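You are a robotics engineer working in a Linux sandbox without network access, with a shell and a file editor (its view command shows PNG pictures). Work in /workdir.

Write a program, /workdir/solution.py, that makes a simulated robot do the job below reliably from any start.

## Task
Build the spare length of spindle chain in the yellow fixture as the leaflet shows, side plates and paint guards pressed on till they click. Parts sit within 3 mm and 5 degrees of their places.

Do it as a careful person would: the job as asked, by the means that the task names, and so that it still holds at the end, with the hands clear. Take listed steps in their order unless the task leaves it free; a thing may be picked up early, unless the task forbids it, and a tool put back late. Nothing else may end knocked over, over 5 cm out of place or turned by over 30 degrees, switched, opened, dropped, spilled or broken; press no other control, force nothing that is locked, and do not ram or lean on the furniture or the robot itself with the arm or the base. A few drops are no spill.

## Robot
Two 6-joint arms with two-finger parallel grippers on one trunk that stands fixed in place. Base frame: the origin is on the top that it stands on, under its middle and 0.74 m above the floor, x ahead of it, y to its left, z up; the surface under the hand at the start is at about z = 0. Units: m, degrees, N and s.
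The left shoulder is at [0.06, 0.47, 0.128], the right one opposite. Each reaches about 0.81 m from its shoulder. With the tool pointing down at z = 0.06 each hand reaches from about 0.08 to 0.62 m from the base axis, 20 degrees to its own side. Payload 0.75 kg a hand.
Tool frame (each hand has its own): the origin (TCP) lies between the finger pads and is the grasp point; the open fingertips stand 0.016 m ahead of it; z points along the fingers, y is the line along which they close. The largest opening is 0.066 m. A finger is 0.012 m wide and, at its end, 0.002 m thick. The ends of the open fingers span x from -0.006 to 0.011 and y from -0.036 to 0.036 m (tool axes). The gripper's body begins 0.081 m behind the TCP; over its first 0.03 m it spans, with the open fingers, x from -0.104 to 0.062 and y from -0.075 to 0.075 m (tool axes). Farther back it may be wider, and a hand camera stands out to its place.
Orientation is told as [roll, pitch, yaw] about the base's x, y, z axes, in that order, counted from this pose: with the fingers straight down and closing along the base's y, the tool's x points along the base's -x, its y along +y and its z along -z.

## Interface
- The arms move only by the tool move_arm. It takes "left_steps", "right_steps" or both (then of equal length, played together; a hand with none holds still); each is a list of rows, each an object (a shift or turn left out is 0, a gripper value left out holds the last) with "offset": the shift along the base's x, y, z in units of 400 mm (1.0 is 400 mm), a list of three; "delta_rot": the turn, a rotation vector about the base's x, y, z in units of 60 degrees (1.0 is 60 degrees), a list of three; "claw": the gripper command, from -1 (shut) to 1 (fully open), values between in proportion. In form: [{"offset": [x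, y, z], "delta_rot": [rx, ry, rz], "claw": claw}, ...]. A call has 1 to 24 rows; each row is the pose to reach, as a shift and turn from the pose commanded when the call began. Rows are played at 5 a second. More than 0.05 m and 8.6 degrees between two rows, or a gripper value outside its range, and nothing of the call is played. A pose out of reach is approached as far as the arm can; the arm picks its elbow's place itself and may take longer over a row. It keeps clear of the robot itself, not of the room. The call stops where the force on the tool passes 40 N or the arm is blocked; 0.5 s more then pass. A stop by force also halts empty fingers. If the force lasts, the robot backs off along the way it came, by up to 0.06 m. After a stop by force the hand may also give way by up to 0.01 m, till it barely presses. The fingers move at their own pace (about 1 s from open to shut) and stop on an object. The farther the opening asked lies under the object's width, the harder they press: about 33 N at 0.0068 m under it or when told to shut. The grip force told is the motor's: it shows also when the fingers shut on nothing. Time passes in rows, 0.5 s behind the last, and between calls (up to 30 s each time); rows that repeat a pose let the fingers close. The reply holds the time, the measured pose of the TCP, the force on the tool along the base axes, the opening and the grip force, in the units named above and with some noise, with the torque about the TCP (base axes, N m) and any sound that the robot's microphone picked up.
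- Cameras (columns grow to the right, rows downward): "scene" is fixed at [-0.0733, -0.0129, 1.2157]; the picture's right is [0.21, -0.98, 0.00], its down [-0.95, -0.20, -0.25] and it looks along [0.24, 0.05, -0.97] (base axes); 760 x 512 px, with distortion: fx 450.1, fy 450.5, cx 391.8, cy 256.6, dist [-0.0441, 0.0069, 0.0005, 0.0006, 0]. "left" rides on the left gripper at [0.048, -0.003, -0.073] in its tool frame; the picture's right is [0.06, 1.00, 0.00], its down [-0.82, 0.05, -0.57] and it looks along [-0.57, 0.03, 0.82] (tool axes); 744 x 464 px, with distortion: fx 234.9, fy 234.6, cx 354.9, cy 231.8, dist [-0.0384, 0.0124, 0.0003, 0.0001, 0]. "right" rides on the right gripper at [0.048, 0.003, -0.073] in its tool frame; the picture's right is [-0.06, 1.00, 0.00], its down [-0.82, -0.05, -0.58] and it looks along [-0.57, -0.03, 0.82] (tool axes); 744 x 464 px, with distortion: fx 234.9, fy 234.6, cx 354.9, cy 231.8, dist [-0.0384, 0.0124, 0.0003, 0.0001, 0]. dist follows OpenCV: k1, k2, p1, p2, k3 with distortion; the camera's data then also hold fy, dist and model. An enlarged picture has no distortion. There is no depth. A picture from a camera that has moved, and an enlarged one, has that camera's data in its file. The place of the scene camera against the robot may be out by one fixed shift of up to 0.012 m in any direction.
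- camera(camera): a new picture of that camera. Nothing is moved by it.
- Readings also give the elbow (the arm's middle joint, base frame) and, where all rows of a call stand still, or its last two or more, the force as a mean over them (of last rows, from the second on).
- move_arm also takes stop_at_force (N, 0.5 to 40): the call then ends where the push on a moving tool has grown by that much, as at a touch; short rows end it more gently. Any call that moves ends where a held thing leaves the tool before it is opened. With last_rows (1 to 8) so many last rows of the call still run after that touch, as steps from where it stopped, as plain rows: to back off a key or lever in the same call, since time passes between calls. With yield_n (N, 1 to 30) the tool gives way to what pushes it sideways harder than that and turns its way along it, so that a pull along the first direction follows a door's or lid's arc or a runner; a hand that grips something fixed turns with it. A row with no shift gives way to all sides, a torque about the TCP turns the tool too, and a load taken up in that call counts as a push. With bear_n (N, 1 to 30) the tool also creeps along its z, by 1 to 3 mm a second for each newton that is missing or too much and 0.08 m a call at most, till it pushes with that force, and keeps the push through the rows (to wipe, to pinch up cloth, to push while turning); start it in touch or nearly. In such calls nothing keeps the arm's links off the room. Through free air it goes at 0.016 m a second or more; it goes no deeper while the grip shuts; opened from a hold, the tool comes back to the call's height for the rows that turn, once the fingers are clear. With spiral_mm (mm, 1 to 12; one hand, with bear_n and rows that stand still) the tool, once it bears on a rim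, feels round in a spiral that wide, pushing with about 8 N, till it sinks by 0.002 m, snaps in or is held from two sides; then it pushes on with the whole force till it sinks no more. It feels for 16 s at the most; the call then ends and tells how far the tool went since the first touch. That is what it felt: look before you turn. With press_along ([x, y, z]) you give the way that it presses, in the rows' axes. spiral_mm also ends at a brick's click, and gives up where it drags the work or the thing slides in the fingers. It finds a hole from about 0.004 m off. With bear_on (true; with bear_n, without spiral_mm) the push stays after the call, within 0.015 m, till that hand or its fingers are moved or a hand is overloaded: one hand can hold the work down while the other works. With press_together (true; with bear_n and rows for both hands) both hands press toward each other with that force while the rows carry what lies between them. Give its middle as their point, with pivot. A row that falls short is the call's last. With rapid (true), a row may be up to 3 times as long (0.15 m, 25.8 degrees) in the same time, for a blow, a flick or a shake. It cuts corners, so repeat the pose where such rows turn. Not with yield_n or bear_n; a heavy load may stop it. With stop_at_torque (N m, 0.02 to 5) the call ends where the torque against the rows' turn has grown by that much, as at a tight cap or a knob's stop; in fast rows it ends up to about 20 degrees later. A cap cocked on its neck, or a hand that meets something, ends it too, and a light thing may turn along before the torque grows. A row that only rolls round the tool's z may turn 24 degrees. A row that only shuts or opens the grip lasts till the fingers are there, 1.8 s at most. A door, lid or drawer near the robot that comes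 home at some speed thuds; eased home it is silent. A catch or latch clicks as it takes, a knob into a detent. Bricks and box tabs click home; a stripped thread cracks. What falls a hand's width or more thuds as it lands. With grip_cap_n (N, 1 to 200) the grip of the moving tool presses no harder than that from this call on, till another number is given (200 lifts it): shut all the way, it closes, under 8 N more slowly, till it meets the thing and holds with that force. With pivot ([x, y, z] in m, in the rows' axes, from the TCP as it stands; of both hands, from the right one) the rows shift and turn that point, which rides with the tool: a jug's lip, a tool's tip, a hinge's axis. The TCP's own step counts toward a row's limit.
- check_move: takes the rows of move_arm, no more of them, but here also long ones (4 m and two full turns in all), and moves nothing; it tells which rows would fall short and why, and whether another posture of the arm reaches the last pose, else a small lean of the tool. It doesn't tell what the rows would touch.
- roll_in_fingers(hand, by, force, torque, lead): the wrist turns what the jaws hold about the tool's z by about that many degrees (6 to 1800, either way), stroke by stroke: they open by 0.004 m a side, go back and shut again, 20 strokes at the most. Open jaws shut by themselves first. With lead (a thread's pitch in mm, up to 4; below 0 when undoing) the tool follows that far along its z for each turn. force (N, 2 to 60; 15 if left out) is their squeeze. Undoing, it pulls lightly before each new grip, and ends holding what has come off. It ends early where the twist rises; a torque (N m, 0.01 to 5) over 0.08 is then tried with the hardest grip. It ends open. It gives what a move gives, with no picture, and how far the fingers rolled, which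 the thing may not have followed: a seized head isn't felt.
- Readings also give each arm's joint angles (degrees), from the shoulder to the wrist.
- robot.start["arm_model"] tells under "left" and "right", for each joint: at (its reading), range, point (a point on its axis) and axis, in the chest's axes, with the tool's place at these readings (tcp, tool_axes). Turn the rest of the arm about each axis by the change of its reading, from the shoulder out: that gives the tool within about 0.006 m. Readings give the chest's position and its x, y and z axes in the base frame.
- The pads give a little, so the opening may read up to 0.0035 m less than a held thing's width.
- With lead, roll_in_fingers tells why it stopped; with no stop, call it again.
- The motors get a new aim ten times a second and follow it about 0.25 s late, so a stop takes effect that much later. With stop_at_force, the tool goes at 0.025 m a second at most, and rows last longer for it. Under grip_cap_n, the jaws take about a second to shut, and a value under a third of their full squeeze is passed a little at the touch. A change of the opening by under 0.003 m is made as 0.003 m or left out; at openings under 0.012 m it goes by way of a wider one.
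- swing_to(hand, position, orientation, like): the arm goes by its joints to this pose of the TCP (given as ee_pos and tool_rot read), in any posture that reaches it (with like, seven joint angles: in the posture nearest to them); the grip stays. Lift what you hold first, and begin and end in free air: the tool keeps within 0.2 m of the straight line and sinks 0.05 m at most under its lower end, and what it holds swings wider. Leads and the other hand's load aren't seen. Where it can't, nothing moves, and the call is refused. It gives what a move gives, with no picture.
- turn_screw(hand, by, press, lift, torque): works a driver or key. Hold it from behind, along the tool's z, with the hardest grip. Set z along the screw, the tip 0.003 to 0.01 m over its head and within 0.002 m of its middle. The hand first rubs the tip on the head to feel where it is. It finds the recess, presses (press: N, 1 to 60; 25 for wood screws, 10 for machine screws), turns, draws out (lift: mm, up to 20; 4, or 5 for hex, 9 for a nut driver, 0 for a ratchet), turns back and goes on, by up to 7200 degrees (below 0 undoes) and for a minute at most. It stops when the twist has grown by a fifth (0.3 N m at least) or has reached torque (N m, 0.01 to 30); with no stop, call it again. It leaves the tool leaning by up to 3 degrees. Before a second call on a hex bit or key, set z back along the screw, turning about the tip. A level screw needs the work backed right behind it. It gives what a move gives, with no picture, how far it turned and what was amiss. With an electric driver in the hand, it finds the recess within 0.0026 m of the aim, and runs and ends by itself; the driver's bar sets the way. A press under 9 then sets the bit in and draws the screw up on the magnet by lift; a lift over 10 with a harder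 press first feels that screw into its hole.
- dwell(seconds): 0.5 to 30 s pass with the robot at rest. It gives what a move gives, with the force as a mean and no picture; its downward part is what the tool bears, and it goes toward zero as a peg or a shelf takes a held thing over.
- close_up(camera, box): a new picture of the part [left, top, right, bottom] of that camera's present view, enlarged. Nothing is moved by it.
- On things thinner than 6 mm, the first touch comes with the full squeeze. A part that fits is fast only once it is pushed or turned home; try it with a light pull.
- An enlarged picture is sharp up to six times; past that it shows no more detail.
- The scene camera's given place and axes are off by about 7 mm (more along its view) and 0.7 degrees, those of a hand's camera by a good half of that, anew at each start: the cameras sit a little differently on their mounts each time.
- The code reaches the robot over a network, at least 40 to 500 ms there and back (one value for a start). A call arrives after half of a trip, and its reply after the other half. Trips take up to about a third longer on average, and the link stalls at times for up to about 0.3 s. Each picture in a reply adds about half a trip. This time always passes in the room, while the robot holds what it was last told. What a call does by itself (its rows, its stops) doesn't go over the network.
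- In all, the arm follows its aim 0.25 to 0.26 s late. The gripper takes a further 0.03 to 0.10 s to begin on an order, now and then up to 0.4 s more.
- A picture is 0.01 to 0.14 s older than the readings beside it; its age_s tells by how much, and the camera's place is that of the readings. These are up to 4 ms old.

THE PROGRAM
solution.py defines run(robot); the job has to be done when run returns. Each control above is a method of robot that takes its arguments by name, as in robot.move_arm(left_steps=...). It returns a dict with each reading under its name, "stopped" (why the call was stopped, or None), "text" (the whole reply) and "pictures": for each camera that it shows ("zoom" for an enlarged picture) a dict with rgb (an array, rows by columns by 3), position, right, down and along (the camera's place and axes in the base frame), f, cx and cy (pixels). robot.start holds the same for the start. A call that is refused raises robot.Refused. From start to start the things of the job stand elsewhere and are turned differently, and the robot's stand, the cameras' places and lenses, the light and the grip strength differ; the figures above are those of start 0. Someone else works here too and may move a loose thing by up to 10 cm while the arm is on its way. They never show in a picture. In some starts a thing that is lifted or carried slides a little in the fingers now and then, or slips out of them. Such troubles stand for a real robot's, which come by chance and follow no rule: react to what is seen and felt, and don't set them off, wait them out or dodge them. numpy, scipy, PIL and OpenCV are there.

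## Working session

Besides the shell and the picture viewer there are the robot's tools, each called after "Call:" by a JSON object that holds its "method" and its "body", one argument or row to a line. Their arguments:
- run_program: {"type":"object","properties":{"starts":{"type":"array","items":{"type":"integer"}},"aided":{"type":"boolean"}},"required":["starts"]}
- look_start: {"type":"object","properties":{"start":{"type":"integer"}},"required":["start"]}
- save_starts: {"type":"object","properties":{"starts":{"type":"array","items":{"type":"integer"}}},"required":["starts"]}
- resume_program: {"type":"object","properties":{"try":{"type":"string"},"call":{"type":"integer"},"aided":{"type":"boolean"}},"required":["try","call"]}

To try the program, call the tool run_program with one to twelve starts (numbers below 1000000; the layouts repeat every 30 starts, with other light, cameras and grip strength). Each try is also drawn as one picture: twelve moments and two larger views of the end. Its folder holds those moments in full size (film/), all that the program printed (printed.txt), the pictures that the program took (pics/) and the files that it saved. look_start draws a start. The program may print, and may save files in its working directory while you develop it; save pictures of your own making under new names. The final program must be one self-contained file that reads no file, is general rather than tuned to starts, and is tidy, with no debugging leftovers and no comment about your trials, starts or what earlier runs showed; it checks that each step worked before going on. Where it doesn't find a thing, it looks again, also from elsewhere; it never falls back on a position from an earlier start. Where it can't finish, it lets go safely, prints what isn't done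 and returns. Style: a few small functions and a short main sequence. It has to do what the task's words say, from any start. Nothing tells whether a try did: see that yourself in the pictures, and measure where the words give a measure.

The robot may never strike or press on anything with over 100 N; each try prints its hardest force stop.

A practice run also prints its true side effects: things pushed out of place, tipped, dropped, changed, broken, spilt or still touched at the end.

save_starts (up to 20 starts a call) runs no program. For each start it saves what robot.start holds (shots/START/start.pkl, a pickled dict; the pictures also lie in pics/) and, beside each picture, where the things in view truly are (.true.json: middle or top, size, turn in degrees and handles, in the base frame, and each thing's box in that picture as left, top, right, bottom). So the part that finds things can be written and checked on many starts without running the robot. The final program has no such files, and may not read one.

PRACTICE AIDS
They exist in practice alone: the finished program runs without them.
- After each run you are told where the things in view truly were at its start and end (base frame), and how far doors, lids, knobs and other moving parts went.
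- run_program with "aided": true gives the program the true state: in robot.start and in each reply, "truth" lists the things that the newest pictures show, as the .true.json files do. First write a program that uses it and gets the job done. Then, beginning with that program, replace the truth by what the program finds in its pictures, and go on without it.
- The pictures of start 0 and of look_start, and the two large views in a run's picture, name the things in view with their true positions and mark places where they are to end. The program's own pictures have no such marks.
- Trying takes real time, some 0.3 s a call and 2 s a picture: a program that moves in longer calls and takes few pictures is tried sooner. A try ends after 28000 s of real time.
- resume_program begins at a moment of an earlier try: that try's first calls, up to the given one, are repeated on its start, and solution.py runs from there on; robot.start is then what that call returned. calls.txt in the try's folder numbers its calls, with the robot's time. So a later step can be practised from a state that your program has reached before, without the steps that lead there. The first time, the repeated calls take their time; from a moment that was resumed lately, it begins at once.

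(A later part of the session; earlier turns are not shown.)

```bash
cd /workdir && cat src/h_take.py src/i_set.py dev/hooks.py dev/x2.py dev/mock.py src/build.py dev/ed.py
```

```text
from g_find import *
# ---------------------------------------------------------------- taking a part

HOVER = 0.045


def raised(T, height):
    return pose(np.multiply.outer(height, Z)) @ T


def effort(cell, hand, tools, gap, thing, rise):
    """How awkward and how tight it is to come down to each of the tool poses; infinite where it can't be done."""
    stack = raised(tools, np.array([0, 0.012, 0.03, rise])[:, None])
    q = joints_for(hand.shoulder, stack)
    stretch = norm(stack[..., :3, 3] - HAND * stack[..., :3, 2] - hand.shoulder, axis=-1)
    cost = np.where(stretch < 0.595, strain(q), np.inf).max(0)
    obstacles = cell.obstacles(hand, thing, arms=False)
    for k in np.flatnonzero(cost < np.inf):
        room = clearance(hand, obstacles, q[:, k], gap).min()
        cost[k] += 3 * np.exp(-room / (3 * MM)) if room > 0.5 * MM else np.inf
    return cost


def easiest(cell, hand, thing, T, hold, gap, rise):
    """The least effort of a hold on a thing at T, and the pose of the thing (of those that look alike) that gives it."""
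    options = T @ thing.kind.turns
    options = options[abs((options @ hold)[:, 2, 1]) < 0.14]
    cost = effort(cell, hand, options @ hold, gap, thing, rise) if len(options) else [np.inf]
    return np.min(cost), options[np.argmin(cost)] if len(options) else T


class Plan:
    """Which hand takes a thing how, and in which of its look-alike poses it goes to the goal."""

    def __init__(self, cell, thing, goal, hand, hold, width, cost):
        self.thing, self.hand, self.hold, self.width = thing, hand, hold, width
        self.opening = min(width + 14 * MM, OPEN)
        taking, self.start = easiest(cell, hand, thing, thing.pose, hold, self.opening, HOVER)
        setting, self.goal = easiest(cell, hand, thing, goal, hold, width + 8 * MM, 0.06) if taking < np.inf else (np.inf, goal)
        self.cost = cost + taking + setting


def best_plan(cell, things, goal):
    best = None
    for hold, width, cost in sorted(things[0].kind.holds, key=lambda hold: hold[2]):
        for thing in things:
            for hand in cell.hands:
                if best is None or cost < best.cost:
                    plan = Plan(cell, thing, goal, hand, hold, width, cost)
                    best = plan if best is None or plan.cost < best.cost else best
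    return best


def around(kind, T, margin):
    return np.concatenate([apply(T, kind.points) + d * margin for d in (X, -X, Y, -Y)])


def take(cell, plan):
    """Looks at the thing from above and from close by, grips it and lifts it."""
    hand, thing, kind = plan.hand, plan.thing, plan.thing.kind
    thing.pose = plan.start
    cell.move(hand, raised(thing.pose @ plan.hold, HOVER), plan.opening)
    for height, reach in ((0.012, (12, 6, 3, 1.5)), (0, (4, 2, 1))):
        view = hand.look(around(kind, thing.pose, reach[0] * MM))
        T, score, _ = fit([view], kind.solids, thing.pose, np.array([5 * MM, 5 * MM, 2 * MM, 0.01, 0.01, 0.1]), np.array(reach) * MM,
                          frame=level_frame(kind, thing.pose))
        note('take', kind.name, score, view=view, items=[(kind, T)], step=six(inv(thing.pose) @ T))  #DEV
        if score < 0.3:
            raise Trouble(f'a {kind.name} is not where it was')
        thing.pose = T
        hand.line(raised(T @ plan.hold, height), 0.012)
    hand.settle(T @ plan.hold)
    note('at grasp', miss=six(inv(T @ plan.hold) @ hand.tool()))  #DEV
    hand.set_gap(0)
    note('gripped', hand.gap * 1000, miss=six(inv(T @ plan.hold) @ hand.tool()))  #DEV
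    if not plan.width - 4.5 * MM < hand.gap < plan.width + 2 * MM:
        raise Trouble(f'the fingers missed a {kind.name}')
    hand.held, hand.in_hand = thing, inv(hand.tool()) @ T
    hand.in_hand[1, 3] -= apply(hand.in_hand, plan.hold[:3, 3])[1]
    hand.line(raised(hand.tool(), HOVER), 0.012)
from h_take import *
# ---------------------------------------------------------------- setting a part in

# The leaflet's steps: the kind, its places along the fixture, the height of its foot and how far it slides down, in mm.
LEAFLET_STEPS = [(PIN_LINK, (0, -70, 70), 12, 6), (ROLLER_LINK, (-35, 35, -105, 105), 15, 43), (SIDE_PLATE, (0, -70, 70), 33, 25),
                 (SILVER_SPINDLE, (-52.5, 52.5), 36, 22), (BLACK_SPINDLE, (-17.5, 17.5, -87.5, 87.5), 36, 22),
                 (GUARD, (-17.5, 17.5, -87.5, 87.5), 153, 16)]
IN_FINGERS = np.array([2 * MM, 1 * MM, 2 * MM, 0.03, 0.06, 0.03])


def built(cell):
    """The solids of the fixture and of all that sits in it, in the fixture's frame."""
    return FIXTURE.solids + [solid.at(thing.seat) for thing in cell.things if thing.seat is not None for solid in thing.kind.solids]


def measure(cell, hand, fixture, seat, reach):
    """Sets the pose of the held part in the fingers and returns the fixture's, both from one picture."""
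    kind, tool, solids = hand.held.kind, hand.tool(), built(cell)
    part = tool @ hand.in_hand
    view = hand.look(np.r_[around(kind, part, 6 * MM), apply(fixture @ seat, np.array([(-50, -32, 0), (50, 32, 0), (-50, 32, 0), (50, -32, 0)]) * MM)])
    part, held, _ = fit([view], kind.solids, part, IN_FINGERS, reach, frame=inv(hand.in_hand))
    seen, score, _ = fit([view], solids, fixture, [2 * MM] * 3 + [0.01] * 3, reach, [(kind.solids, part)], seat)
    note('measure', held, score, view=view, items=[(kind, part), (solids, seen)], part=six(inv(tool) @ part @ inv(hand.in_hand)), fix=six(inv(fixture @ seat) @ seen @ seat), off=six(inv(seen @ seat) @ part))  #DEV
    hand.in_hand = inv(tool) @ part
    return seen
# ---- dev hooks
import pickle, time, sys, os, io, traceback
np.set_printoptions(linewidth=200,suppress=True,precision=2)
class Log:
    def __init__(s,robot,n=0):
        s._r=robot; s.start=robot.start; s.n=n; s.Refused=robot.Refused; s.t=robot.start['time']
        s._add('start',{},robot.start)
    def _add(s,name,kw,r):
        q={k:v for k,v in r.items() if k!='pictures'}; s.t=r.get('time',s.t)
        q['pictures']={c:{a:b for a,b in p.items() if a!='rgb'} for c,p in r.get('pictures',{}).items()}
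        with open('log.pkl','ab') as f: pickle.dump((s.n,name,kw,q,time.time()),f)
    def __getattr__(s,name):
        f=getattr(s._r,name)
        def g(**kw):
            s.n+=1
            r=f(**kw); s._add(name,kw,r); return r
        return g
KINDS={k.name:k for k in list(globals().values()) if isinstance(k,Kind)}
class _P(pickle.Pickler):
    def persistent_id(s,o):
        if isinstance(o,Kind): return ('kind',o.name)
        if isinstance(o,Log): return ('robot',)
        if isinstance(o,type) and o.__module__==__name__: return ('class',o.__name__)
    def reducer_override(s,o):
        if type(o).__module__==__name__ and not isinstance(o,type):
            d={k:v for k,v in o.__dict__.items() if k not in ('likeness','log','reply')}
            return object.__new__,(type(o),),d
        return NotImplemented
def dump(obj,path,mode='wb'):
    with open(path,mode) as f: _P(f).dump(obj)
def undump(path,robot=None,many=False):
    class U(pickle.Unpickler):
        def persistent_load(s,p): return KINDS[p[1]] if p[0]=='kind' else robot if p[0]=='robot' else globals()[p[1]]
    out=[]
    with open(path,'rb') as f:
        while True:
            try: out.append(U(f).load())
            except EOFError: return out if many else out[0]
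_look=Hand.look
def look(self,points=None):
    v=_look(self,points); v.n=self.robot.n; v.name='%03d_%s'%(v.n,self.side if points is None else 'zoom'); return v
Hand.look=look
def six(T): return twist(T)/([MM]*3+[DEG]*3)
def fmt(a):
    if isinstance(a,np.ndarray): return '['+' '.join('%.1f'%x for x in a.ravel())+']'
    return '%.2f'%a if isinstance(a,(float,np.floating)) else str(a)
ROBOT=[None]
def note(*a,view=None,items=None,**k):
    r=ROBOT[0]
    with open('notes.txt','a') as f: print(r.n,'%.0fs'%r.t,*map(fmt,a),*[f'{x}={fmt(y)}' for x,y in k.items()],file=f)
    if view is not None:
        im=np.clip(np.exp(view.log)-12,0,255); im=(255*(im/255)**.7).astype(np.uint8); eye=inv(view.camera())
        items=[(getattr(s,'solids',s),T) for s,T in items]
        for n,(solids,T) in enumerate(items):
            for p in outline(view,solids,eye@T,[(s,eye@t) for s,t in items[:n]],7)[1]:
                cv2.circle(im,tuple(np.round(p*16).astype(int)),14,[(255,0,0),(0,0,255),(255,0,255)][n%3],-1,cv2.LINE_AA,4)
        cv2.imwrite('o%04d.jpg'%view.n,im[...,::-1]); dump((view,[(s if len(s)<12 else None,T) for s,T in items]),'views.pkl','ab')
def start(robot):
    robot=ROBOT[0]=Log(robot); return robot
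def survey_dev(robot):
    cell=Cell(robot); views=[]
    for hand in cell.hands[::-1]: cell.rest(hand)
    for hand in cell.hands:
        for k,spot in enumerate(VIEWPOINTS[hand.side][1:]+VIEWPOINTS[hand.side][:hand.side=='left']):
            cell.move(hand,tool_pose(*spot),OPEN)
            if k==0: note('tips',find_fingertips(hand),hand.shift*1000)
            views.append(hand.look())
    register(cell,views); take_stock(cell,views); dump((cell,views),'survey.pkl')
    note('stock',[len(cell.all(k)) for k in LOOSE]); return cell
def set_in(cell,plan,seat,entry):
    hand,kind=plan.hand,plan.thing.kind
    fixture=cell.fixture.pose
    seat=inv(fixture)@plan.goal
    def goal(h): return raised(fixture@seat,h)@inv(hand.in_hand)
    def off(): return six(inv(fixture@seat)@hand.tool()@hand.in_hand)
    def foot(): return hand.in_hand[:3,3]
    cell.move(hand,goal(max(entry+.012,.045)))
    fixture=measure(cell,hand,fixture,seat,np.array([6,3,1.5])*MM)
    hand.line(goal(entry+.004),.008)
    fixture=measure(cell,hand,fixture,seat,np.array([2.5,1.5,1])*MM)
    hand.settle(goal(entry+.002),foot(),.5*MM,1.5*MM); note('above',off=off())
    hand.line(goal(entry-.005),.003,free=False); note('entered',off=off(),F=np.array(hand.reply[hand.side+'_ft_force']))
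    hand.line(goal(-.003),.006,free=False); note('down',off=off(),F=np.array(hand.reply[hand.side+'_ft_force']),sound=hand.reply.get('sound'))
    fixture=measure(cell,hand,fixture,seat,np.array([2.5,1.5,1])*MM)
    if kind in (SIDE_PLATE,GUARD):
        for F in (10,18,26):
            hand.note(hand.robot.move_arm(**{hand.side+'_steps':[{}]*10},bear_n=F,press_along=[0,0,-1])); note('bear',F,off=off(),txt=hand.reply['text'][-300:].replace('\n','|'))
        hand.sync()
    hand.set_gap(plan.width+8*MM); hand.held=None; note('open',off=off())
    hand.line(raised(hand.tool(),.06),.012)
    plan.thing.seat=seat; 
    view=hand.look(around(kind,fixture@seat,.03)); plan.thing.seat=None; solids=built(cell)
    fixture,score,_=fit([view],solids,fixture,[2*MM]*3+[.01]*3,np.array([4,2,1])*MM,[(kind.solids,fixture@seat)],seat)
    T,sc,_=fit([view],kind.solids,fixture@seat,[2*MM]*3+[.05]*3,np.array([4,2,1])*MM,[(solids,fixture)])
    note('placed',score,sc,view=view,items=[(kind,T),(solids,fixture)],off=six(inv(fixture@seat)@T))
    plan.thing.seat=seat; plan.thing.pose=cell.fixture.pose@seat
def run(robot):
    robot=start(robot); cell=survey_dev(robot)
    try:
      for kind,us,z,entry in LEAFLET_STEPS:
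        for u in us:
            dump(cell,'cell%d.pkl'%robot.n)
            seat=pose((u*MM,0,z*MM)); free=[x for x in cell.all(kind) if x.seat is None]
            p=best_plan(cell,free,cell.fixture.pose@seat); note('PLAN',kind.name,u,p.hand.side,[h[0] is p.hold for h in kind.holds].index(True),p.cost)
            if p.cost==np.inf: continue
            take(cell,p); set_in(cell,p,seat,entry*MM)
        if kind is ROLLER_LINK: break
    except Trouble as e: print(e)
"""offline mock: python3 dev/mock.py LAYOUT [slip_prob move_prob seed]; layouts from dev/svN.pkl or shots truth"""
import sys,os; sys.path[:0]=['/workdir','/workdir/dev']
from u import *
import solution as M
from solution import *
COL={DARK:(50,54,70),LIGHT:(225,222,215),YELLOW:(190,160,50),GREY:(160,165,180),CHROME:(105,115,112),None:(30,32,34)}
class Mock:
    class Refused(Exception): pass
    def __init__(s,n,things,border,slip=0,move=0,seed=0):
        s.things=things; s.border=border; s.t=0; s.R=np.random.default_rng(seed); s.slip,s.move=slip,move; s.worst=[]
        st=pickle.load(open(f'/workdir/shots/{n}/start.pkl','rb')); s.st=st; s.T={}; s.aim={}; s.gap={}; s.held={}; s.mount={}; s.sh={}
        for h in ('left','right'):
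            s.T[h]=pose(st[h+'_ee_pos'],Rotation.from_euler('xyz',st[h+'_tool_rot'],degrees=True).as_rotvec())@DOWN; s.aim[h]=s.T[h]; s.gap[h]=.066; s.held[h]=None
            s.mount[h]=inv(s.T[h])@camera_pose(st['pictures'][h]); s.sh[h]=np.array([.06,.47 if h=='left' else -.47,.128])
        s.start={**s.reply(),'pictures':{h:s.picture(h) for h in s.T}}
    def reply(s,**k):
        r={'time':s.t,'stopped':None,'text':'','pictures':{},**k}
        for h,T in s.T.items():
            r[h+'_ee_pos']=list(T[:3,3]); r[h+'_tool_rot']=list(Rotation.from_matrix((T@inv(DOWN))[:3,:3]).as_euler('xyz',degrees=True)); r[h+'_finger_gap']=s.gap[h]; r[h+'_ft_force']=[0,0,0]; r[h+'_gripper_force']=0
        return r
    def picture(s,h,box=None):
        p=s.st['pictures'][h]; f,c=p['f'],np.array([p['cx'],p['cy']]); C=s.T[h]@s.mount[h]
        if box is not None: k=744/(box[2]-box[0]); f,c=f*k,(c-box[:2])*k
        im=np.full((464,744,3),(125,150,143),np.uint8); zb=np.full((464,744),np.inf,np.float32); E=inv(C)
        items=[(x,t.pose,None) for t in s.things for x in t.kind.solids]+[(x,s.T[h],COL[None]) for x in finger_solids(s.gap[h])]+[(s.LINE,pose(s.border*Y),None)]
        for x,T,col in items:
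            P=apply(E@T,x.points)
            if P[:,2].max()<.01: continue
            px=P[:,:2]/np.maximum(P[:,2:],.002)*f+c; lo=np.maximum(px.min(0),0).astype(int); hi=np.minimum(px.max(0)+2,(744,464)).astype(int)
            if (hi<=lo).any(): continue
            m=np.zeros((464,744),np.uint8)
            if P[:,2].min()>.002: cv2.fillConvexPoly(m,cv2.convexHull((px*16).clip(-1e6,1e6).astype(np.int32)),1,shift=4)
            else: m[:]=1
            v,u=np.nonzero(m)
            if not len(u): continue
            B=inv(E@T); d=x.met(apply(B,np.c_[(np.c_[u,v]-c)/f,np.ones(len(u))]),B[:3,3]); ok=d<zb[v,u]
            zb[v[ok],u[ok]]=d[ok]; im[v[ok],u[ok]]=col or (COL[x.tone] if x.tone else (200,200,205))
        return dict(rgb=im,position=C[:3,3],right=C[:3,0],down=C[:3,1],along=C[:3,2],f=f,cx=c[0],cy=c[1])
    LINE=block((-50,700),(-5,5),(0,.2),YELLOW)
    def camera(s,camera): s.t+=.2; return dict(time=s.t,pictures={camera:s.picture(camera)})
    def close_up(s,camera,box): s.t+=.2; return dict(time=s.t,pictures={'zoom':s.picture(camera,np.array(box))})
    def dwell(s,seconds): s.t+=seconds; return s.reply()
    def go(s,h,A):
        s.aim[h]=A; q=joints_for(s.sh[h],A); q=q+SAG*loads(q); old=joints_for(s.sh[h],s.T[h]); F=FRICTION*.9
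        s.T[h]=chain(s.sh[h],np.clip(old,q-F,q+F))[-1]
        if s.held[h]:
            t,G=s.held[h]; t.pose=s.T[h]@G; low=s.floor(t)-t.pose[2,3]
            if low>0: s.T[h]=pose(low*Z)@s.T[h]; t.pose=s.T[h]@G
    def seat(s,t):
        F=[x for x in s.things if x.kind is FIXTURE][0].pose; p=apply(inv(F),t.pose[:3,3])
        for step in LEAFLET_STEPS:
            for u in step[1]:
                if step[0] is t.kind and np.hypot(p[0]-u*MM,p[1])<4*MM and t.pose[2,2]>.95: return F@pose((u*MM,0,step[2]*MM))
    def floor(s,t):
        S=s.seat(t); return S[2,3] if S is not None else t.pose[2,3]-apply(t.pose,t.kind.points)[:,2].min()
    def lay(s,t,near):
        ob=Obstacles(ROOM[1:]+[(ROOM[0][0],ROOM[0][1][1:])]+[(x.pose,x.kind.boxes) for x in s.things if x is not t]); r=.02
        while True:
            r+=.001; rest=t.kind.rests[s.R.integers(len(t.kind.rests)) if near[2]>.03 else 0]; T=pose((*(near[:2]+s.R.uniform(-r,r,2)),0),s.R.uniform(-3,3)*Z)@rest; b=balls_of(t.kind,T)
            if (ob.distance(b[:,:3])-b[:,3]).min()>.004 and T[1,3]>s.border: t.pose=T; return
    def swing_to(s,hand,position,orientation): s.t+=1; s.go(hand,pose(position,Rotation.from_euler('xyz',orientation,degrees=True).as_rotvec())@DOWN); return s.reply()
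    def move_arm(s,left_steps=None,right_steps=None,**o):
        h,rows=('left',left_steps) if left_steps else ('right',right_steps); assert 1<=len(rows)<=24; base=last=s.aim[h]; s.t+=.7+.2*len(rows); snd={}
        for row in rows:
            A=pose(turn=np.array(row.get('delta_rot',[0,0,0]))*60*DEG)@base; A[:3,3]=base[:3,3]+np.array(row.get('offset',[0,0,0]))*.4
            d=twist(inv(last)@A); last=A
            if norm(d[:3])>.05 or norm(d[3:])>8.6*DEG: raise s.Refused('row too long')
            if 'bear_n' in o: A=pose(-.01*Z)@A
            s.go(h,A)
            if s.held[h] and norm(d[:3])>.02 and s.R.random()<s.slip:
                t=s.held[h][0]; s.held[h]=None; s.lay(t,t.pose[:3,3]); s.gap[h]=0; print('MOCK drop',t.kind.name); return s.reply(stopped='the held thing left the tool')
            if 'claw' in row:
                g=.033*(row['claw']+1); assert 0<=g<=.066
                if s.held[h] and g>s.gap[h]:
                    t=s.held[h][0]; s.held[h]=None; S=s.seat(t)
                    if S is not None: t.pose=nearest_turn(t.kind,S,t.pose)
                    else: t.pose=pose((s.floor(t)-t.pose[2,3])*Z)@t.pose
                if not s.held[h]:
                    for t in s.things if g<s.gap[h] else []:
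                        b=balls_of(t.kind,inv(s.T[h])@t.pose) if len(t.kind.holds) else np.zeros((0,4))
                        b=b[(abs(b[:,0]-.002)<.004+b[:,3]*.5)&(abs(b[:,2]-.008)<.008+b[:,3]*.5)&(abs(b[:,1])<s.gap[h]/2)]
                        if len(b) and (b[:,1]+b[:,3]).max()-(b[:,1]-b[:,3]).min()>g:
                            w=(b[:,1]+b[:,3]).max()-(b[:,1]-b[:,3]).min(); g=min((x[1] for x in t.kind.holds),key=lambda x:abs(x-w))-.001; s.held[h]=(t,inv(s.T[h])@t.pose); break
                    s.gap[h]=g
        if not s.held[h] and len(rows)>8 and s.t>80 and s.R.random()<s.move:
            c=[t for t in s.things if t.kind in LOOSE and s.seat(t) is None]
            if c: t=min(c,key=lambda t:norm(t.pose[:3,3]-s.T[h][:3,3])); s.lay(t,t.pose[:3,3]*(1,1,0)+np.r_[s.R.uniform(-.06,.06,2),0]); print('MOCK moved',t.kind.name)
        if s.held[h] and s.held[h][0].kind in (SIDE_PLATE,GUARD): snd=dict(text='sound: a click')
        return s.reply(**snd)
def layout(n):
    cell,_=undump(f'/workdir/dev/sv{n}.pkl'); return [Thing(t.kind,t.pose) for t in cell.things],cell.border
if __name__=='__main__':
    n=int(sys.argv[1]); d=f'/tmp/mock_start{n}'; os.system(f'rm -rf {d}; mkdir {d}'); os.chdir(d)
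    m=Mock(n%30,*layout(n%30),*[float(a) for a in sys.argv[2:4]],seed=n); t=time.time(); M.run(m)
    print('mock',n,'seated',sum(m.seat(t) is not None for t in m.things),'sim %.0fs real %.0fs'%(m.t,time.time()-t))
import glob,re,sys
src=''
for f in sorted(glob.glob('/workdir/src/[a-z]_*.py')):
    t=re.sub(r'^from [a-z]_\w+ import \*\n','',open(f).read(),flags=re.M).strip('\n')
    src+=t+'\n\n\n'
src=src.rstrip('\n')+'\n'
if len(sys.argv)>1: src+='\n\n'+open('/workdir/dev/hooks.py').read()+(open(sys.argv[1]).read() if sys.argv[1]!='-' else '')
open('/workdir/solution.py','w').write(src); compile(src,'solution.py','exec'); print(src.count('\n'),'lines')
def sub(f,a,b):
    f='/workdir/src/'+f; s=open(f).read(); assert s.count(a)==1,(f,a,s.count(a)); open(f,'w').write(s.replace(a,b))
```

Call:
{"method": "run_program", "body": {
  "starts": [12,42,72,102,16]
}}

```text
start 12: the program ran to its end; ended at 259 s after 98 calls; force stops 0; side effects: ch pins2 is still touched; picture: runs/014_start12/film.png
truly, at the start (base frame, m): pin link middle [0.341, 0.071, 0.023], turned -130.0 degrees; pin link middle [0.136, 0.163, 0.023], turned 2.0 degrees; pin link middle [0.185, 0.114, 0.023], turned 50.0 degrees; roller link middle [0.269, 0.234, 0.009], turned 179.0 degrees; roller link middle [0.301, 0.319, 0.009], turned 85.0 degrees; roller link middle [0.297, 0.178, 0.009], turned -47.0 degrees; roller link middle [0.358, -0.007, 0.009], turned 16.0 degrees; black spindle middle [0.425, 0.011, 0.077], turned 91.0 degrees; silver spindle middle [0.43, -0.188, 0.089], turned 91.0 degrees; black spindle middle [0.426, -0.039, 0.077], turned 91.0 degrees; black spindle middle [0.427, -0.088, 0.077], turned 91.0 degrees; silver spindle middle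 [0.431, -0.238, 0.089], turned 91.0 degrees; black spindle middle [0.428, -0.138, 0.077], turned 91.0 degrees; side plate middle [0.119, -0.224, 0.022], turned -96.0 degrees; side plate middle [0.165, -0.228, 0.022], turned -96.0 degrees; side plate middle [0.211, -0.233, 0.022], turned -96.0 degrees
truly, at the end (base frame, m): pin link middle [0.341, 0.071, 0.023], turned -130.0 degrees; pin link middle [0.136, 0.163, 0.023], turned 2.0 degrees; pin link middle [0.257, -0.009, 0.042], turned 90.0 degrees; roller link middle [0.269, 0.234, 0.009], turned 179.0 degrees; roller link middle [0.301, 0.319, 0.009], turned 85.0 degrees; roller link middle [0.297, 0.178, 0.009], turned -47.0 degrees; roller link middle [0.358, -0.007, 0.009], turned 16.0 degrees; black spindle middle [0.425, 0.011, 0.077], turned 91.0 degrees; silver spindle middle [0.43, -0.188, 0.089], turned 91.0 degrees; black spindle middle [0.426, -0.039, 0.077], turned 91.0 degrees; black spindle middle [0.427, -0.088, 0.077], turned 91.0 degrees; silver spindle middle [0.431, -0.238, 0.089], turned 91.0 degrees; black spindle middle [0.428, -0.138, 0.077], turned 91.0 degrees; side plate middle [0.119, -0.224, 0.022], turned -96.0 degrees; side plate middle [0.165, -0.228, 0.022], turned -96.0 degrees; side plate middle [0.211, -0.233, 0.022], turned -96.0 degrees

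start 42: the program ran to its end; ended at 157 s after 86 calls; force stops 0; side effects: ch pins2 is still touched; picture: runs/014_start42/film.png
truly, at the start (base frame, m): pin link middle [0.341, 0.071, 0.023], turned -130.0 degrees; pin link middle [0.136, 0.163, 0.023], turned 2.0 degrees; pin link middle [0.185, 0.114, 0.023], turned 50.0 degrees; roller link middle [0.269, 0.234, 0.009], turned 179.0 degrees; roller link middle [0.301, 0.319, 0.009], turned 85.0 degrees; roller link middle [0.297, 0.178, 0.009], turned -47.0 degrees; roller link middle [0.358, -0.007, 0.009], turned 16.0 degrees; black spindle middle [0.425, 0.011, 0.077], turned 91.0 degrees; silver spindle middle [0.43, -0.188, 0.089], turned 91.0 degrees; black spindle middle [0.426, -0.039, 0.077], turned 91.0 degrees; black spindle middle [0.427, -0.088, 0.077], turned 91.0 degrees; silver spindle middle [0.431, -0.238, 0.089], turned 91.0 degrees; black spindle middle [0.428, -0.138, 0.077], turned 91.0 degrees; side plate middle [0.119, -0.224, 0.022], turned -96.0 degrees; side plate middle [0.165, -0.228, 0.022], turned -96.0 degrees; side plate middle [0.211, -0.233, 0.022], turned -96.0 degrees
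truly, at the end (base frame, m): pin link middle [0.341, 0.071, 0.023], turned -130.0 degrees; pin link middle [0.136, 0.163, 0.023], turned 2.0 degrees; pin link middle [0.26, -0.012, 0.054], turned 90.0 degrees; roller link middle [0.269, 0.234, 0.009], turned 179.0 degrees; roller link middle [0.301, 0.319, 0.009], turned 85.0 degrees; roller link middle [0.297, 0.178, 0.009], turned -47.0 degrees; roller link middle [0.358, -0.007, 0.009], turned 16.0 degrees; black spindle middle [0.425, 0.011, 0.077], turned 91.0 degrees; silver spindle middle [0.43, -0.188, 0.089], turned 91.0 degrees; black spindle middle [0.426, -0.039, 0.077], turned 91.0 degrees; black spindle middle [0.427, -0.088, 0.077], turned 91.0 degrees; silver spindle middle [0.431, -0.238, 0.089], turned 91.0 degrees; black spindle middle [0.428, -0.138, 0.077], turned 91.0 degrees; side plate middle [0.119, -0.224, 0.022], turned -96.0 degrees; side plate middle [0.165, -0.228, 0.022], turned -96.0 degrees; side plate middle [0.211, -0.233, 0.022], turned -96.0 degrees

start 72: the program ran to its end; ended at 167 s after 86 calls; force stops 0; side effects: ch pins2 is still touched; picture: runs/014_start72/film.png
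truly, at the start (base frame, m): pin link middle [0.341, 0.071, 0.023], turned -130.0 degrees; pin link middle [0.136, 0.163, 0.023], turned 2.0 degrees; pin link middle [0.185, 0.113, 0.023], turned 50.0 degrees; roller link middle [0.269, 0.234, 0.009], turned 179.0 degrees; roller link middle [0.301, 0.318, 0.009], turned 85.0 degrees; roller link middle [0.297, 0.178, 0.009], turned -47.0 degrees; roller link middle [0.358, -0.007, 0.009], turned 16.0 degrees; black spindle middle [0.425, 0.011, 0.077], turned 91.0 degrees; silver spindle middle [0.43, -0.189, 0.089], turned 91.0 degrees; black spindle middle [0.426, -0.039, 0.077], turned 91.0 degrees; black spindle middle [0.427, -0.089, 0.077], turned 91.0 degrees; silver spindle middle [0.431, -0.239, 0.089], turned 91.0 degrees; black spindle middle [0.428, -0.139, 0.077], turned 91.0 degrees; side plate middle [0.119, -0.224, 0.022], turned -96.0 degrees; side plate middle [0.165, -0.229, 0.022], turned -96.0 degrees; side plate middle [0.211, -0.233, 0.022], turned -96.0 degrees
truly, at the end (base frame, m): pin link middle [0.341, 0.071, 0.023], turned -130.0 degrees; pin link middle [0.136, 0.163, 0.023], turned 2.0 degrees; pin link middle [0.258, -0.015, 0.045], turned 90.0 degrees; roller link middle [0.269, 0.234, 0.009], turned 179.0 degrees; roller link middle [0.301, 0.318, 0.009], turned 85.0 degrees; roller link middle [0.297, 0.178, 0.009], turned -47.0 degrees; roller link middle [0.358, -0.007, 0.009], turned 16.0 degrees; black spindle middle [0.425, 0.011, 0.077], turned 91.0 degrees; silver spindle middle [0.43, -0.189, 0.089], turned 91.0 degrees; black spindle middle [0.426, -0.039, 0.077], turned 91.0 degrees; black spindle middle [0.427, -0.089, 0.077], turned 91.0 degrees; silver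 spindle middle [0.431, -0.239, 0.089], turned 91.0 degrees; black spindle middle [0.428, -0.139, 0.077], turned 91.0 degrees; side plate middle [0.119, -0.224, 0.022], turned -96.0 degrees; side plate middle [0.165, -0.229, 0.022], turned -96.0 degrees; side plate middle [0.211, -0.233, 0.022], turned -96.0 degrees

start 102: the program ran to its end; ended at 182 s after 87 calls; force stops 0; side effects: ch pins2 is still touched; picture: runs/014_start102/film.png
truly, at the start (base frame, m): pin link middle [0.341, 0.071, 0.023], turned -130.0 degrees; pin link middle [0.136, 0.163, 0.023], turned 2.0 degrees; pin link middle [0.185, 0.113, 0.023], turned 50.0 degrees; roller link middle [0.269, 0.234, 0.009], turned 179.0 degrees; roller link middle [0.301, 0.318, 0.009], turned 85.0 degrees; roller link middle [0.297, 0.178, 0.009], turned -47.0 degrees; roller link middle [0.358, -0.007, 0.009], turned 16.0 degrees; black spindle middle [0.425, 0.011, 0.077], turned 91.0 degrees; silver spindle middle [0.43, -0.189, 0.089], turned 91.0 degrees; black spindle middle [0.426, -0.039, 0.077], turned 91.0 degrees; black spindle middle [0.427, -0.089, 0.077], turned 91.0 degrees; silver spindle middle [0.431, -0.239, 0.089], turned 91.0 degrees; black spindle middle [0.428, -0.139, 0.077], turned 91.0 degrees; side plate middle [0.119, -0.224, 0.022], turned -96.0 degrees; side plate middle [0.165, -0.229, 0.022], turned -96.0 degrees; side plate middle [0.211, -0.233, 0.022], turned -96.0 degrees
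truly, at the end (base frame, m): pin link middle [0.341, 0.071, 0.023], turned -130.0 degrees; pin link middle [0.136, 0.163, 0.023], turned 2.0 degrees; pin link middle [0.257, -0.014, 0.042], turned 90.0 degrees; roller link middle [0.269, 0.234, 0.009], turned 179.0 degrees; roller link middle [0.301, 0.318, 0.009], turned 85.0 degrees; roller link middle [0.297, 0.178, 0.009], turned -47.0 degrees; roller link middle [0.358, -0.007, 0.009], turned 16.0 degrees; black spindle middle [0.425, 0.011, 0.077], turned 91.0 degrees; silver spindle middle [0.43, -0.189, 0.089], turned 91.0 degrees; black spindle middle [0.426, -0.039, 0.077], turned 91.0 degrees; black spindle middle [0.427, -0.089, 0.077], turned 91.0 degrees; silver spindle middle [0.431, -0.239, 0.089], turned 91.0 degrees; black spindle middle [0.428, -0.139, 0.077], turned 91.0 degrees; side plate middle [0.119, -0.224, 0.022], turned -96.0 degrees; side plate middle [0.165, -0.229, 0.022], turned -96.0 degrees; side plate middle [0.211, -0.233, 0.022], turned -96.0 degrees

start 16: the program ran to its end; ended at 275 s after 97 calls; force stops 0; side effects: ch pins1 is still touched; picture: runs/014_start16/film.png
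truly, at the start (base frame, m): pin link middle [0.3, 0.168, 0.023], turned 166.0 degrees; pin link middle [0.133, -0.056, 0.023], turned 167.0 degrees; roller link middle [0.127, 0.014, 0.009], turned 157.0 degrees; roller link middle [0.212, 0.155, 0.009], turned 64.0 degrees; roller link middle [0.35, 0.098, 0.009], turned -132.0 degrees; roller link middle [0.266, 0.209, 0.009], turned 179.0 degrees; black spindle middle [0.387, -0.024, 0.077], turned 97.0 degrees; silver spindle middle [0.411, -0.222, 0.089], turned 97.0 degrees; black spindle middle [0.393, -0.073, 0.077], turned 97.0 degrees; black spindle middle [0.399, -0.123, 0.077], turned 97.0 degrees; silver spindle middle [0.417, -0.272, 0.089], turned 97.0 degrees; black spindle middle [0.405, -0.173, 0.077], turned 97.0 degrees; side plate middle [0.217, -0.266, 0.022], turned -75.0 degrees; side plate middle [0.262, -0.254, 0.022], turned -75.0 degrees; side plate middle [0.306, -0.242, 0.022], turned -75.0 degrees; paint guard middle [0.028, 0.193, 0.01], turned 72.0 degrees
truly, at the end (base frame, m): pin link middle [0.3, 0.168, 0.023], turned 166.0 degrees; pin link middle [0.258, -0.013, 0.041], turned -89.0 degrees; roller link middle [0.127, 0.014, 0.009], turned 157.0 degrees; roller link middle [0.212, 0.155, 0.009], turned 64.0 degrees; roller link middle [0.35, 0.098, 0.009], turned -132.0 degrees; roller link middle [0.266, 0.209, 0.009], turned 179.0 degrees; black spindle middle [0.387, -0.024, 0.077], turned 97.0 degrees; black spindle middle [0.393, -0.073, 0.077], turned 97.0 degrees; black spindle middle [0.399, -0.123, 0.077], turned 97.0 degrees; silver spindle middle [0.417, -0.272, 0.089], turned 97.0 degrees; black spindle middle [0.405, -0.173, 0.077], turned 97.0 degrees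; side plate middle [0.217, -0.266, 0.022], turned -75.0 degrees; side plate middle [0.262, -0.254, 0.022], turned -75.0 degrees; side plate middle [0.306, -0.242, 0.022], turned -75.0 degrees; paint guard middle [0.028, 0.193, 0.01], turned 72.0 degrees; paint guard middle [0.331, 0.283, 0.01], turned -146.0 degrees
```

```bash
cd /workdir && for k in 12 42; do echo == $k; cut -c1-330 runs/014_start$k/notes.txt; done
```

```text
== 12
6 9s tips 0.79 [-0.1 3.2 -2.8]
20 34s tips 0.75 [-2.3 1.1 0.5]
28 48s stock [3, 4, 4]
31 73s take pin link 0.65 step=[1.1 2.5 -0.1 -0.5 0.4 0.2]
33 75s take pin link 0.65 step=[0.4 0.4 -0.3 -0.1 -0.0 -0.1]
38 80s at grasp miss=[0.2 -1.2 -0.5 -0.0 0.0 -0.3]
39 82s gripped 40.80 miss=[-0.5 -2.3 -1.2 0.3 -0.1 -0.4]
42 86s measure 0.63 0.74 part=[-0.7 -0.4 -0.8 0.1 -0.5 -0.3] fix=[2.2 2.6 1.2 -0.3 0.2 0.0] off=[-2.4 -2.1 47.4 0.9 -0.7 0.2]
44 88s measure 0.63 0.74 part=[0.0 0.4 0.1 -0.1 0.1 -0.0] fix=[-0.0 0.4 -0.1 -0.3 0.1 0.1] off=[0.4 -0.2 20.9 0.5 -0.1 0.1]
45 90s above off=[2.0 -1.6 6.4 -0.2 -0.0 -0.2]
46 108s spiral off=[0.8 -0.0 0.7 -0.4 0.9 -0.6] F=[0.4 0.5 3.5] txt=['the left tool went since the first touch: [0.0002, 0.0034, -0.0023]', 'stopped in row 3 (left hand): it sank and bears again, or is held from two sides; the commanded pose is now the measured one']
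48 109s measure 0.43 0.69 part=[-0.4 -0.3 0.1 -0.2 -0.7 0.2] fix=[0.4 0.4 -0.4 -0.2 0.0 0.0] off=[0.4 0.3 1.0 0.6 1.1 -0.8]
51 112s measure 0.63 0.73 part=[0.2 0.1 -0.5 0.0 0.5 -0.1] fix=[-0.2 -0.4 0.4 0.1 -0.0 -0.1] off=[1.4 -0.7 21.7 -0.4 -0.0 -0.1]
52 115s above off=[-1.2 -1.3 8.4 -0.2 -0.3 0.2]
53 133s spiral off=[1.0 0.9 0.0 0.3 -0.8 -0.1] F=[1.5 -0.7 5.3] txt=['the left tool went since the first touch: [0.0007, -0.0003, -0.0009]']
55 134s measure 0.42 0.70 part=[-0.1 -0.0 -0.8 -0.3 -0.7 0.2] fix=[0.2 0.5 -0.0 -0.2 0.1 0.1] off=[-0.4 0.4 0.9 1.1 -0.4 -0.3]
58 137s measure 0.62 0.59 part=[-0.0 0.3 0.1 -0.1 0.7 -0.0] fix=[-0.4 -0.1 -0.2 0.4 0.5 0.4] off=[0.2 -1.0 19.7 -1.0 -0.4 -0.4]
59 140s above off=[1.5 3.2 13.8 -0.0 -0.6 -0.0]
60 153s spiral off=[0.7 -0.4 0.9 0.4 0.2 0.1] F=[1.0 -0.5 1.0] txt=['the left tool went since the first touch: [-0.0048, 0.0026, -0.0073]', 'stopped in row 3 (left hand): it sank and bears again, or is held from two sides; the commanded pose is now the measured one']
62 154s measure 0.40 0.69 part=[0.6 -0.1 -0.5 -0.1 -3.0 -0.1] fix=[0.4 -0.1 0.2 -0.4 -0.1 -0.3] off=[-0.5 0.3 1.3 3.7 0.6 0.5]
65 158s measure 0.58 0.63 part=[-0.0 0.1 0.0 -0.1 0.8 -0.1] fix=[-0.6 0.2 -0.6 0.9 -0.1 -0.1] off=[1.7 -0.3 26.2 -1.4 0.0 0.3]
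66 160s above off=[0.1 2.3 8.9 -0.2 -0.3 0.2]
67 172s spiral off=[0.8 0.2 1.1 0.3 0.1 -0.2] F=[0.6 -1.0 1.5] txt=['the left tool went since the first touch: [-0.0026, -0.0001, -0.0071]', 'stopped in row 3 (left hand): it sank and bears again, or is held from two sides; the commanded pose is now the measured one']
69 173s measure 0.42 0.72 part=[0.1 -0.4 -0.1 0.2 -0.6 0.1] fix=[0.5 -0.4 0.7 -0.7 -0.1 0.0] off=[-0.4 0.4 1.0 1.4 0.2 -0.4]
72 177s measure 0.60 0.57 part=[-0.0 -0.2 -0.4 -0.1 0.7 -0.2] fix=[-0.1 0.5 -0.6 0.7 0.1 0.1] off=[0.5 -0.8 24.0 -1.4 -0.1 0.0]
73 179s above off=[-2.2 -0.2 5.9 -0.3 -0.2 0.0]
74 197s spiral off=[1.0 -1.2 1.4 1.9 -1.1 0.6] F=[4.9 5.2 5.3] txt=['the left tool went since the first touch: [-0.0019, -0.0008, -0.0002]']
76 198s measure 0.43 0.66 part=[-0.4 0.3 -0.0 -0.5 -0.1 0.6] fix=[-0.1 -0.2 0.4 -0.9 -0.0 -0.1] off=[-0.1 -0.3 0.9 2.9 -0.4 0.0]
79 202s measure 0.62 0.59 part=[0.3 -0.3 -0.0 -0.1 0.4 0.1] fix=[0.0 -0.5 -0.5 0.5 0.3 0.3] off=[0.6 -0.6 26.6 -0.7 -0.6 -0.4]
80 204s above off=[-1.5 0.9 8.5 -0.2 -0.2 -0.0]
81 222s spiral off=[-0.5 0.2 1.0 -0.0 -1.2 0.6] F=[-1.2 -1.4 0.5] txt=['the left tool went since the first touch: [-0.0003, 0.0005, 0.0001]']
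83 223s measure 0.43 0.71 part=[-0.5 0.2 -0.3 0.2 -0.5 0.4] fix=[0.1 0.6 0.4 -0.4 -0.2 -0.3] off=[-0.6 0.3 1.1 0.9 -1.3 0.6]
86 227s measure 0.62 0.59 part=[0.2 0.1 -0.1 -0.1 0.8 -0.3] fix=[-0.3 -0.0 -0.6 0.8 -0.1 -0.0] off=[2.2 0.3 28.0 -1.2 -0.4 0.3]
87 229s above off=[-1.7 0.6 7.0 0.0 -0.2 0.3]
88 243s spiral off=[-0.4 -0.6 1.3 0.5 -1.5 -0.2] F=[0.6 -1.5 0.7] txt=['the left tool went since the first touch: [-0.001, -0.0002, -0.003]', 'stopped in row 3 (left hand): it sank and bears again, or is held from two sides; the commanded pose is now the measured one']
90 244s measure 0.40 0.67 part=[-0.3 -0.0 -0.5 0.2 -0.5 0.2] fix=[0.2 -0.0 0.7 -0.8 -0.1 0.0] off=[-0.5 -0.1 1.1 1.8 -1.6 -0.4]
93 248s measure 0.62 0.61 part=[0.3 0.1 0.1 -0.0 0.7 -0.1] fix=[-0.1 -0.1 -0.4 0.4 0.3 0.3] off=[2.4 -0.0 25.6 -0.6 -1.1 -0.5]
94 250s above off=[2.4 2.2 8.2 -0.4 -0.4 0.1]
95 256s spiral off=[0.6 0.1 1.0 -0.4 0.2 -0.2] F=[0.5 -1.5 1.9] txt=['the left tool went since the first touch: [-0.0023, 0.0025, -0.0067]', 'stopped in row 3 (left hand): it sank and bears again, or is held from two sides; the commanded pose is now the measured one']
97 257s measure 0.43 0.71 part=[-0.2 -0.0 -0.3 0.1 -1.0 0.0] fix=[0.3 -0.1 0.4 -0.4 -0.3 -0.3] off=[-0.2 0.5 0.9 0.9 0.6 0.1]
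== 42
6 9s tips 0.69 [-2.3 -3.6 -6.2]
20 34s tips 0.81 [4.8 0.8 -2.6]
28 49s stock [3, 4, 4]
31 74s take pin link 0.59 step=[0.0 0.7 -1.4 0.0 0.2 0.1]
33 76s take pin link 0.59 step=[-0.2 -0.0 0.2 -0.1 -0.0 -0.0]
34 77s at grasp miss=[-0.7 -0.4 0.3 -0.1 -0.1 -0.0]
35 79s gripped 40.60 miss=[-0.4 -0.5 0.5 0.0 -0.0 0.1]
38 83s measure 0.57 0.63 part=[-0.5 0.1 0.0 0.0 -0.1 0.2] fix=[0.2 1.2 -2.3 0.6 0.3 0.1] off=[-1.4 -1.1 50.8 -0.4 -0.3 -0.2]
40 85s measure 0.53 0.61 part=[0.2 0.2 0.1 -0.1 -0.1 -0.0] fix=[0.0 -0.1 0.0 -0.1 0.5 0.3] off=[0.9 1.5 21.5 0.2 -1.0 -0.2]
41 87s above off=[4.0 -0.5 3.7 9.4 -2.5 -0.2]
42 91s corner off=[0.4 -1.4 2.5 0.5 -0.4 -0.2] F=[-2.8 4.1 0.8]
43 91s measure 0.51 0.65 part=[0.4 -0.2 -1.7 -0.0 -5.9 0.4] fix=[0.2 -0.1 0.5 -0.7 -0.2 -0.3] off=[0.4 1.0 3.7 7.0 -0.1 -0.3]
46 94s measure 0.48 0.80 part=[0.2 0.1 0.7 0.1 0.8 -0.0] fix=[-0.1 0.1 -0.1 0.4 -0.1 -0.1] off=[0.9 0.1 25.7 -1.1 -0.3 0.3]
47 97s above off=[0.1 0.6 2.8 9.7 -2.5 0.0]
48 100s corner off=[-0.9 0.2 3.8 0.0 -0.6 0.1] F=[-1.6 2.2 -1.1]
49 100s measure 0.49 0.67 part=[0.1 -0.2 -0.7 0.0 -1.0 0.3] fix=[0.1 0.1 -0.5 0.2 -0.0 0.1] off=[-0.8 0.5 5.0 0.8 -0.6 -0.3]
52 103s measure 0.44 0.81 part=[-0.6 0.2 0.7 -0.1 0.9 -0.2] fix=[-0.1 0.0 0.2 0.2 -0.1 -0.0] off=[0.6 -0.3 24.2 -0.8 -0.4 0.3]
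53 105s above off=[2.8 5.0 7.7 9.8 -2.8 0.2]
54 109s corner off=[0.5 1.0 -0.5 0.5 -0.3 -0.4] F=[-1.5 4.1 -0.2]
55 109s measure 0.39 0.65 part=[-0.1 -0.4 0.2 -1.3 -0.9 0.0] fix=[0.0 0.1 -0.3 -0.0 0.0 0.0] off=[0.4 1.4 -0.4 1.4 1.0 -0.6]
58 112s measure 0.43 0.74 part=[-0.6 0.4 0.8 1.1 1.3 0.1] fix=[0.0 0.0 0.2 0.1 -0.1 -0.0] off=[-0.9 -1.6 18.4 -1.5 -0.8 0.0]
59 114s above off=[0.8 4.3 6.9 9.9 -3.2 0.2]
60 118s corner off=[-1.3 1.7 4.0 0.3 -0.1 -0.3] F=[-1.9 2.5 0.2]
61 118s measure 0.36 0.65 part=[0.4 0.1 -0.3 0.6 -1.0 -0.0] fix=[-0.1 -0.1 -0.3 0.0 0.1 0.0] off=[-1.0 1.8 4.7 1.3 -0.8 -0.3]
64 121s measure 0.46 0.75 part=[0.1 0.0 -0.3 -0.0 0.8 0.1] fix=[-0.0 -0.1 0.4 0.0 -0.0 -0.0] off=[1.7 -0.6 26.0 -0.7 -0.4 -0.5]
65 123s above off=[-0.3 2.1 3.4 9.5 -2.5 0.3]
66 127s corner off=[0.5 -1.3 4.4 0.5 -0.8 -0.1] F=[-1.6 2.3 0.3]
67 127s measure 0.32 0.56 part=[-0.4 0.0 0.4 -0.9 -0.7 -0.1] fix=[0.1 0.3 -0.3 -0.3 0.6 0.4] off=[-0.1 -1.0 4.3 1.5 -0.5 -0.5]
70 130s measure 0.46 0.69 part=[-0.1 -0.1 0.7 0.6 1.0 0.2] fix=[0.1 -0.3 -0.1 0.2 -0.2 -0.4] off=[2.1 -1.4 25.8 -0.9 -1.2 0.2]
71 132s above off=[-0.6 1.7 3.7 9.4 -2.3 0.3]
72 136s corner off=[0.4 -1.9 4.0 0.4 -0.7 -0.3] F=[-1.7 2.8 0.4]
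73 136s measure 0.35 0.56 part=[0.4 -0.2 -0.4 -0.3 -0.7 0.0] fix=[0.3 -0.0 0.2 -0.3 0.5 0.4] off=[0.1 -1.9 4.1 1.4 -0.9 -0.8]
76 139s measure 0.45 0.68 part=[-0.6 -0.0 0.4 0.3 1.1 0.0] fix=[-0.3 0.0 -0.2 0.3 -0.3 -0.4] off=[2.3 -1.4 26.7 -0.9 -0.9 0.2]
77 142s above off=[-0.2 1.5 2.6 9.6 -2.4 0.4]
78 145s corner off=[-0.0 -1.3 4.2 0.3 -0.3 -0.1] F=[-1.6 2.6 -0.7]
79 145s measure 0.35 0.59 part=[-0.3 -0.1 0.4 -0.1 -0.8 0.1] fix=[0.2 0.2 0.0 -0.3 0.4 0.5] off=[-0.3 -0.9 3.7 1.4 -0.6 -0.7]
82 148s measure 0.47 0.72 part=[0.8 0.2 -0.5 0.3 0.2 -0.2] fix=[-0.0 -0.2 0.1 0.3 -0.3 -0.5] off=[1.6 -0.3 27.2 -0.3 -0.6 0.7]
83 151s above off=[3.7 3.9 4.8 9.9 -2.3 0.1]
84 154s corner off=[2.1 1.9 4.2 0.3 -0.8 -0.3] F=[-1.0 3.1 -0.6]
85 154s measure 0.39 0.65 part=[-0.0 -0.0 -1.0 0.6 -0.7 -0.6] fix=[0.0 0.2 0.1 0.0 -0.3 0.0] off=[2.3 2.1 5.1 0.9 -1.1 0.3]
```

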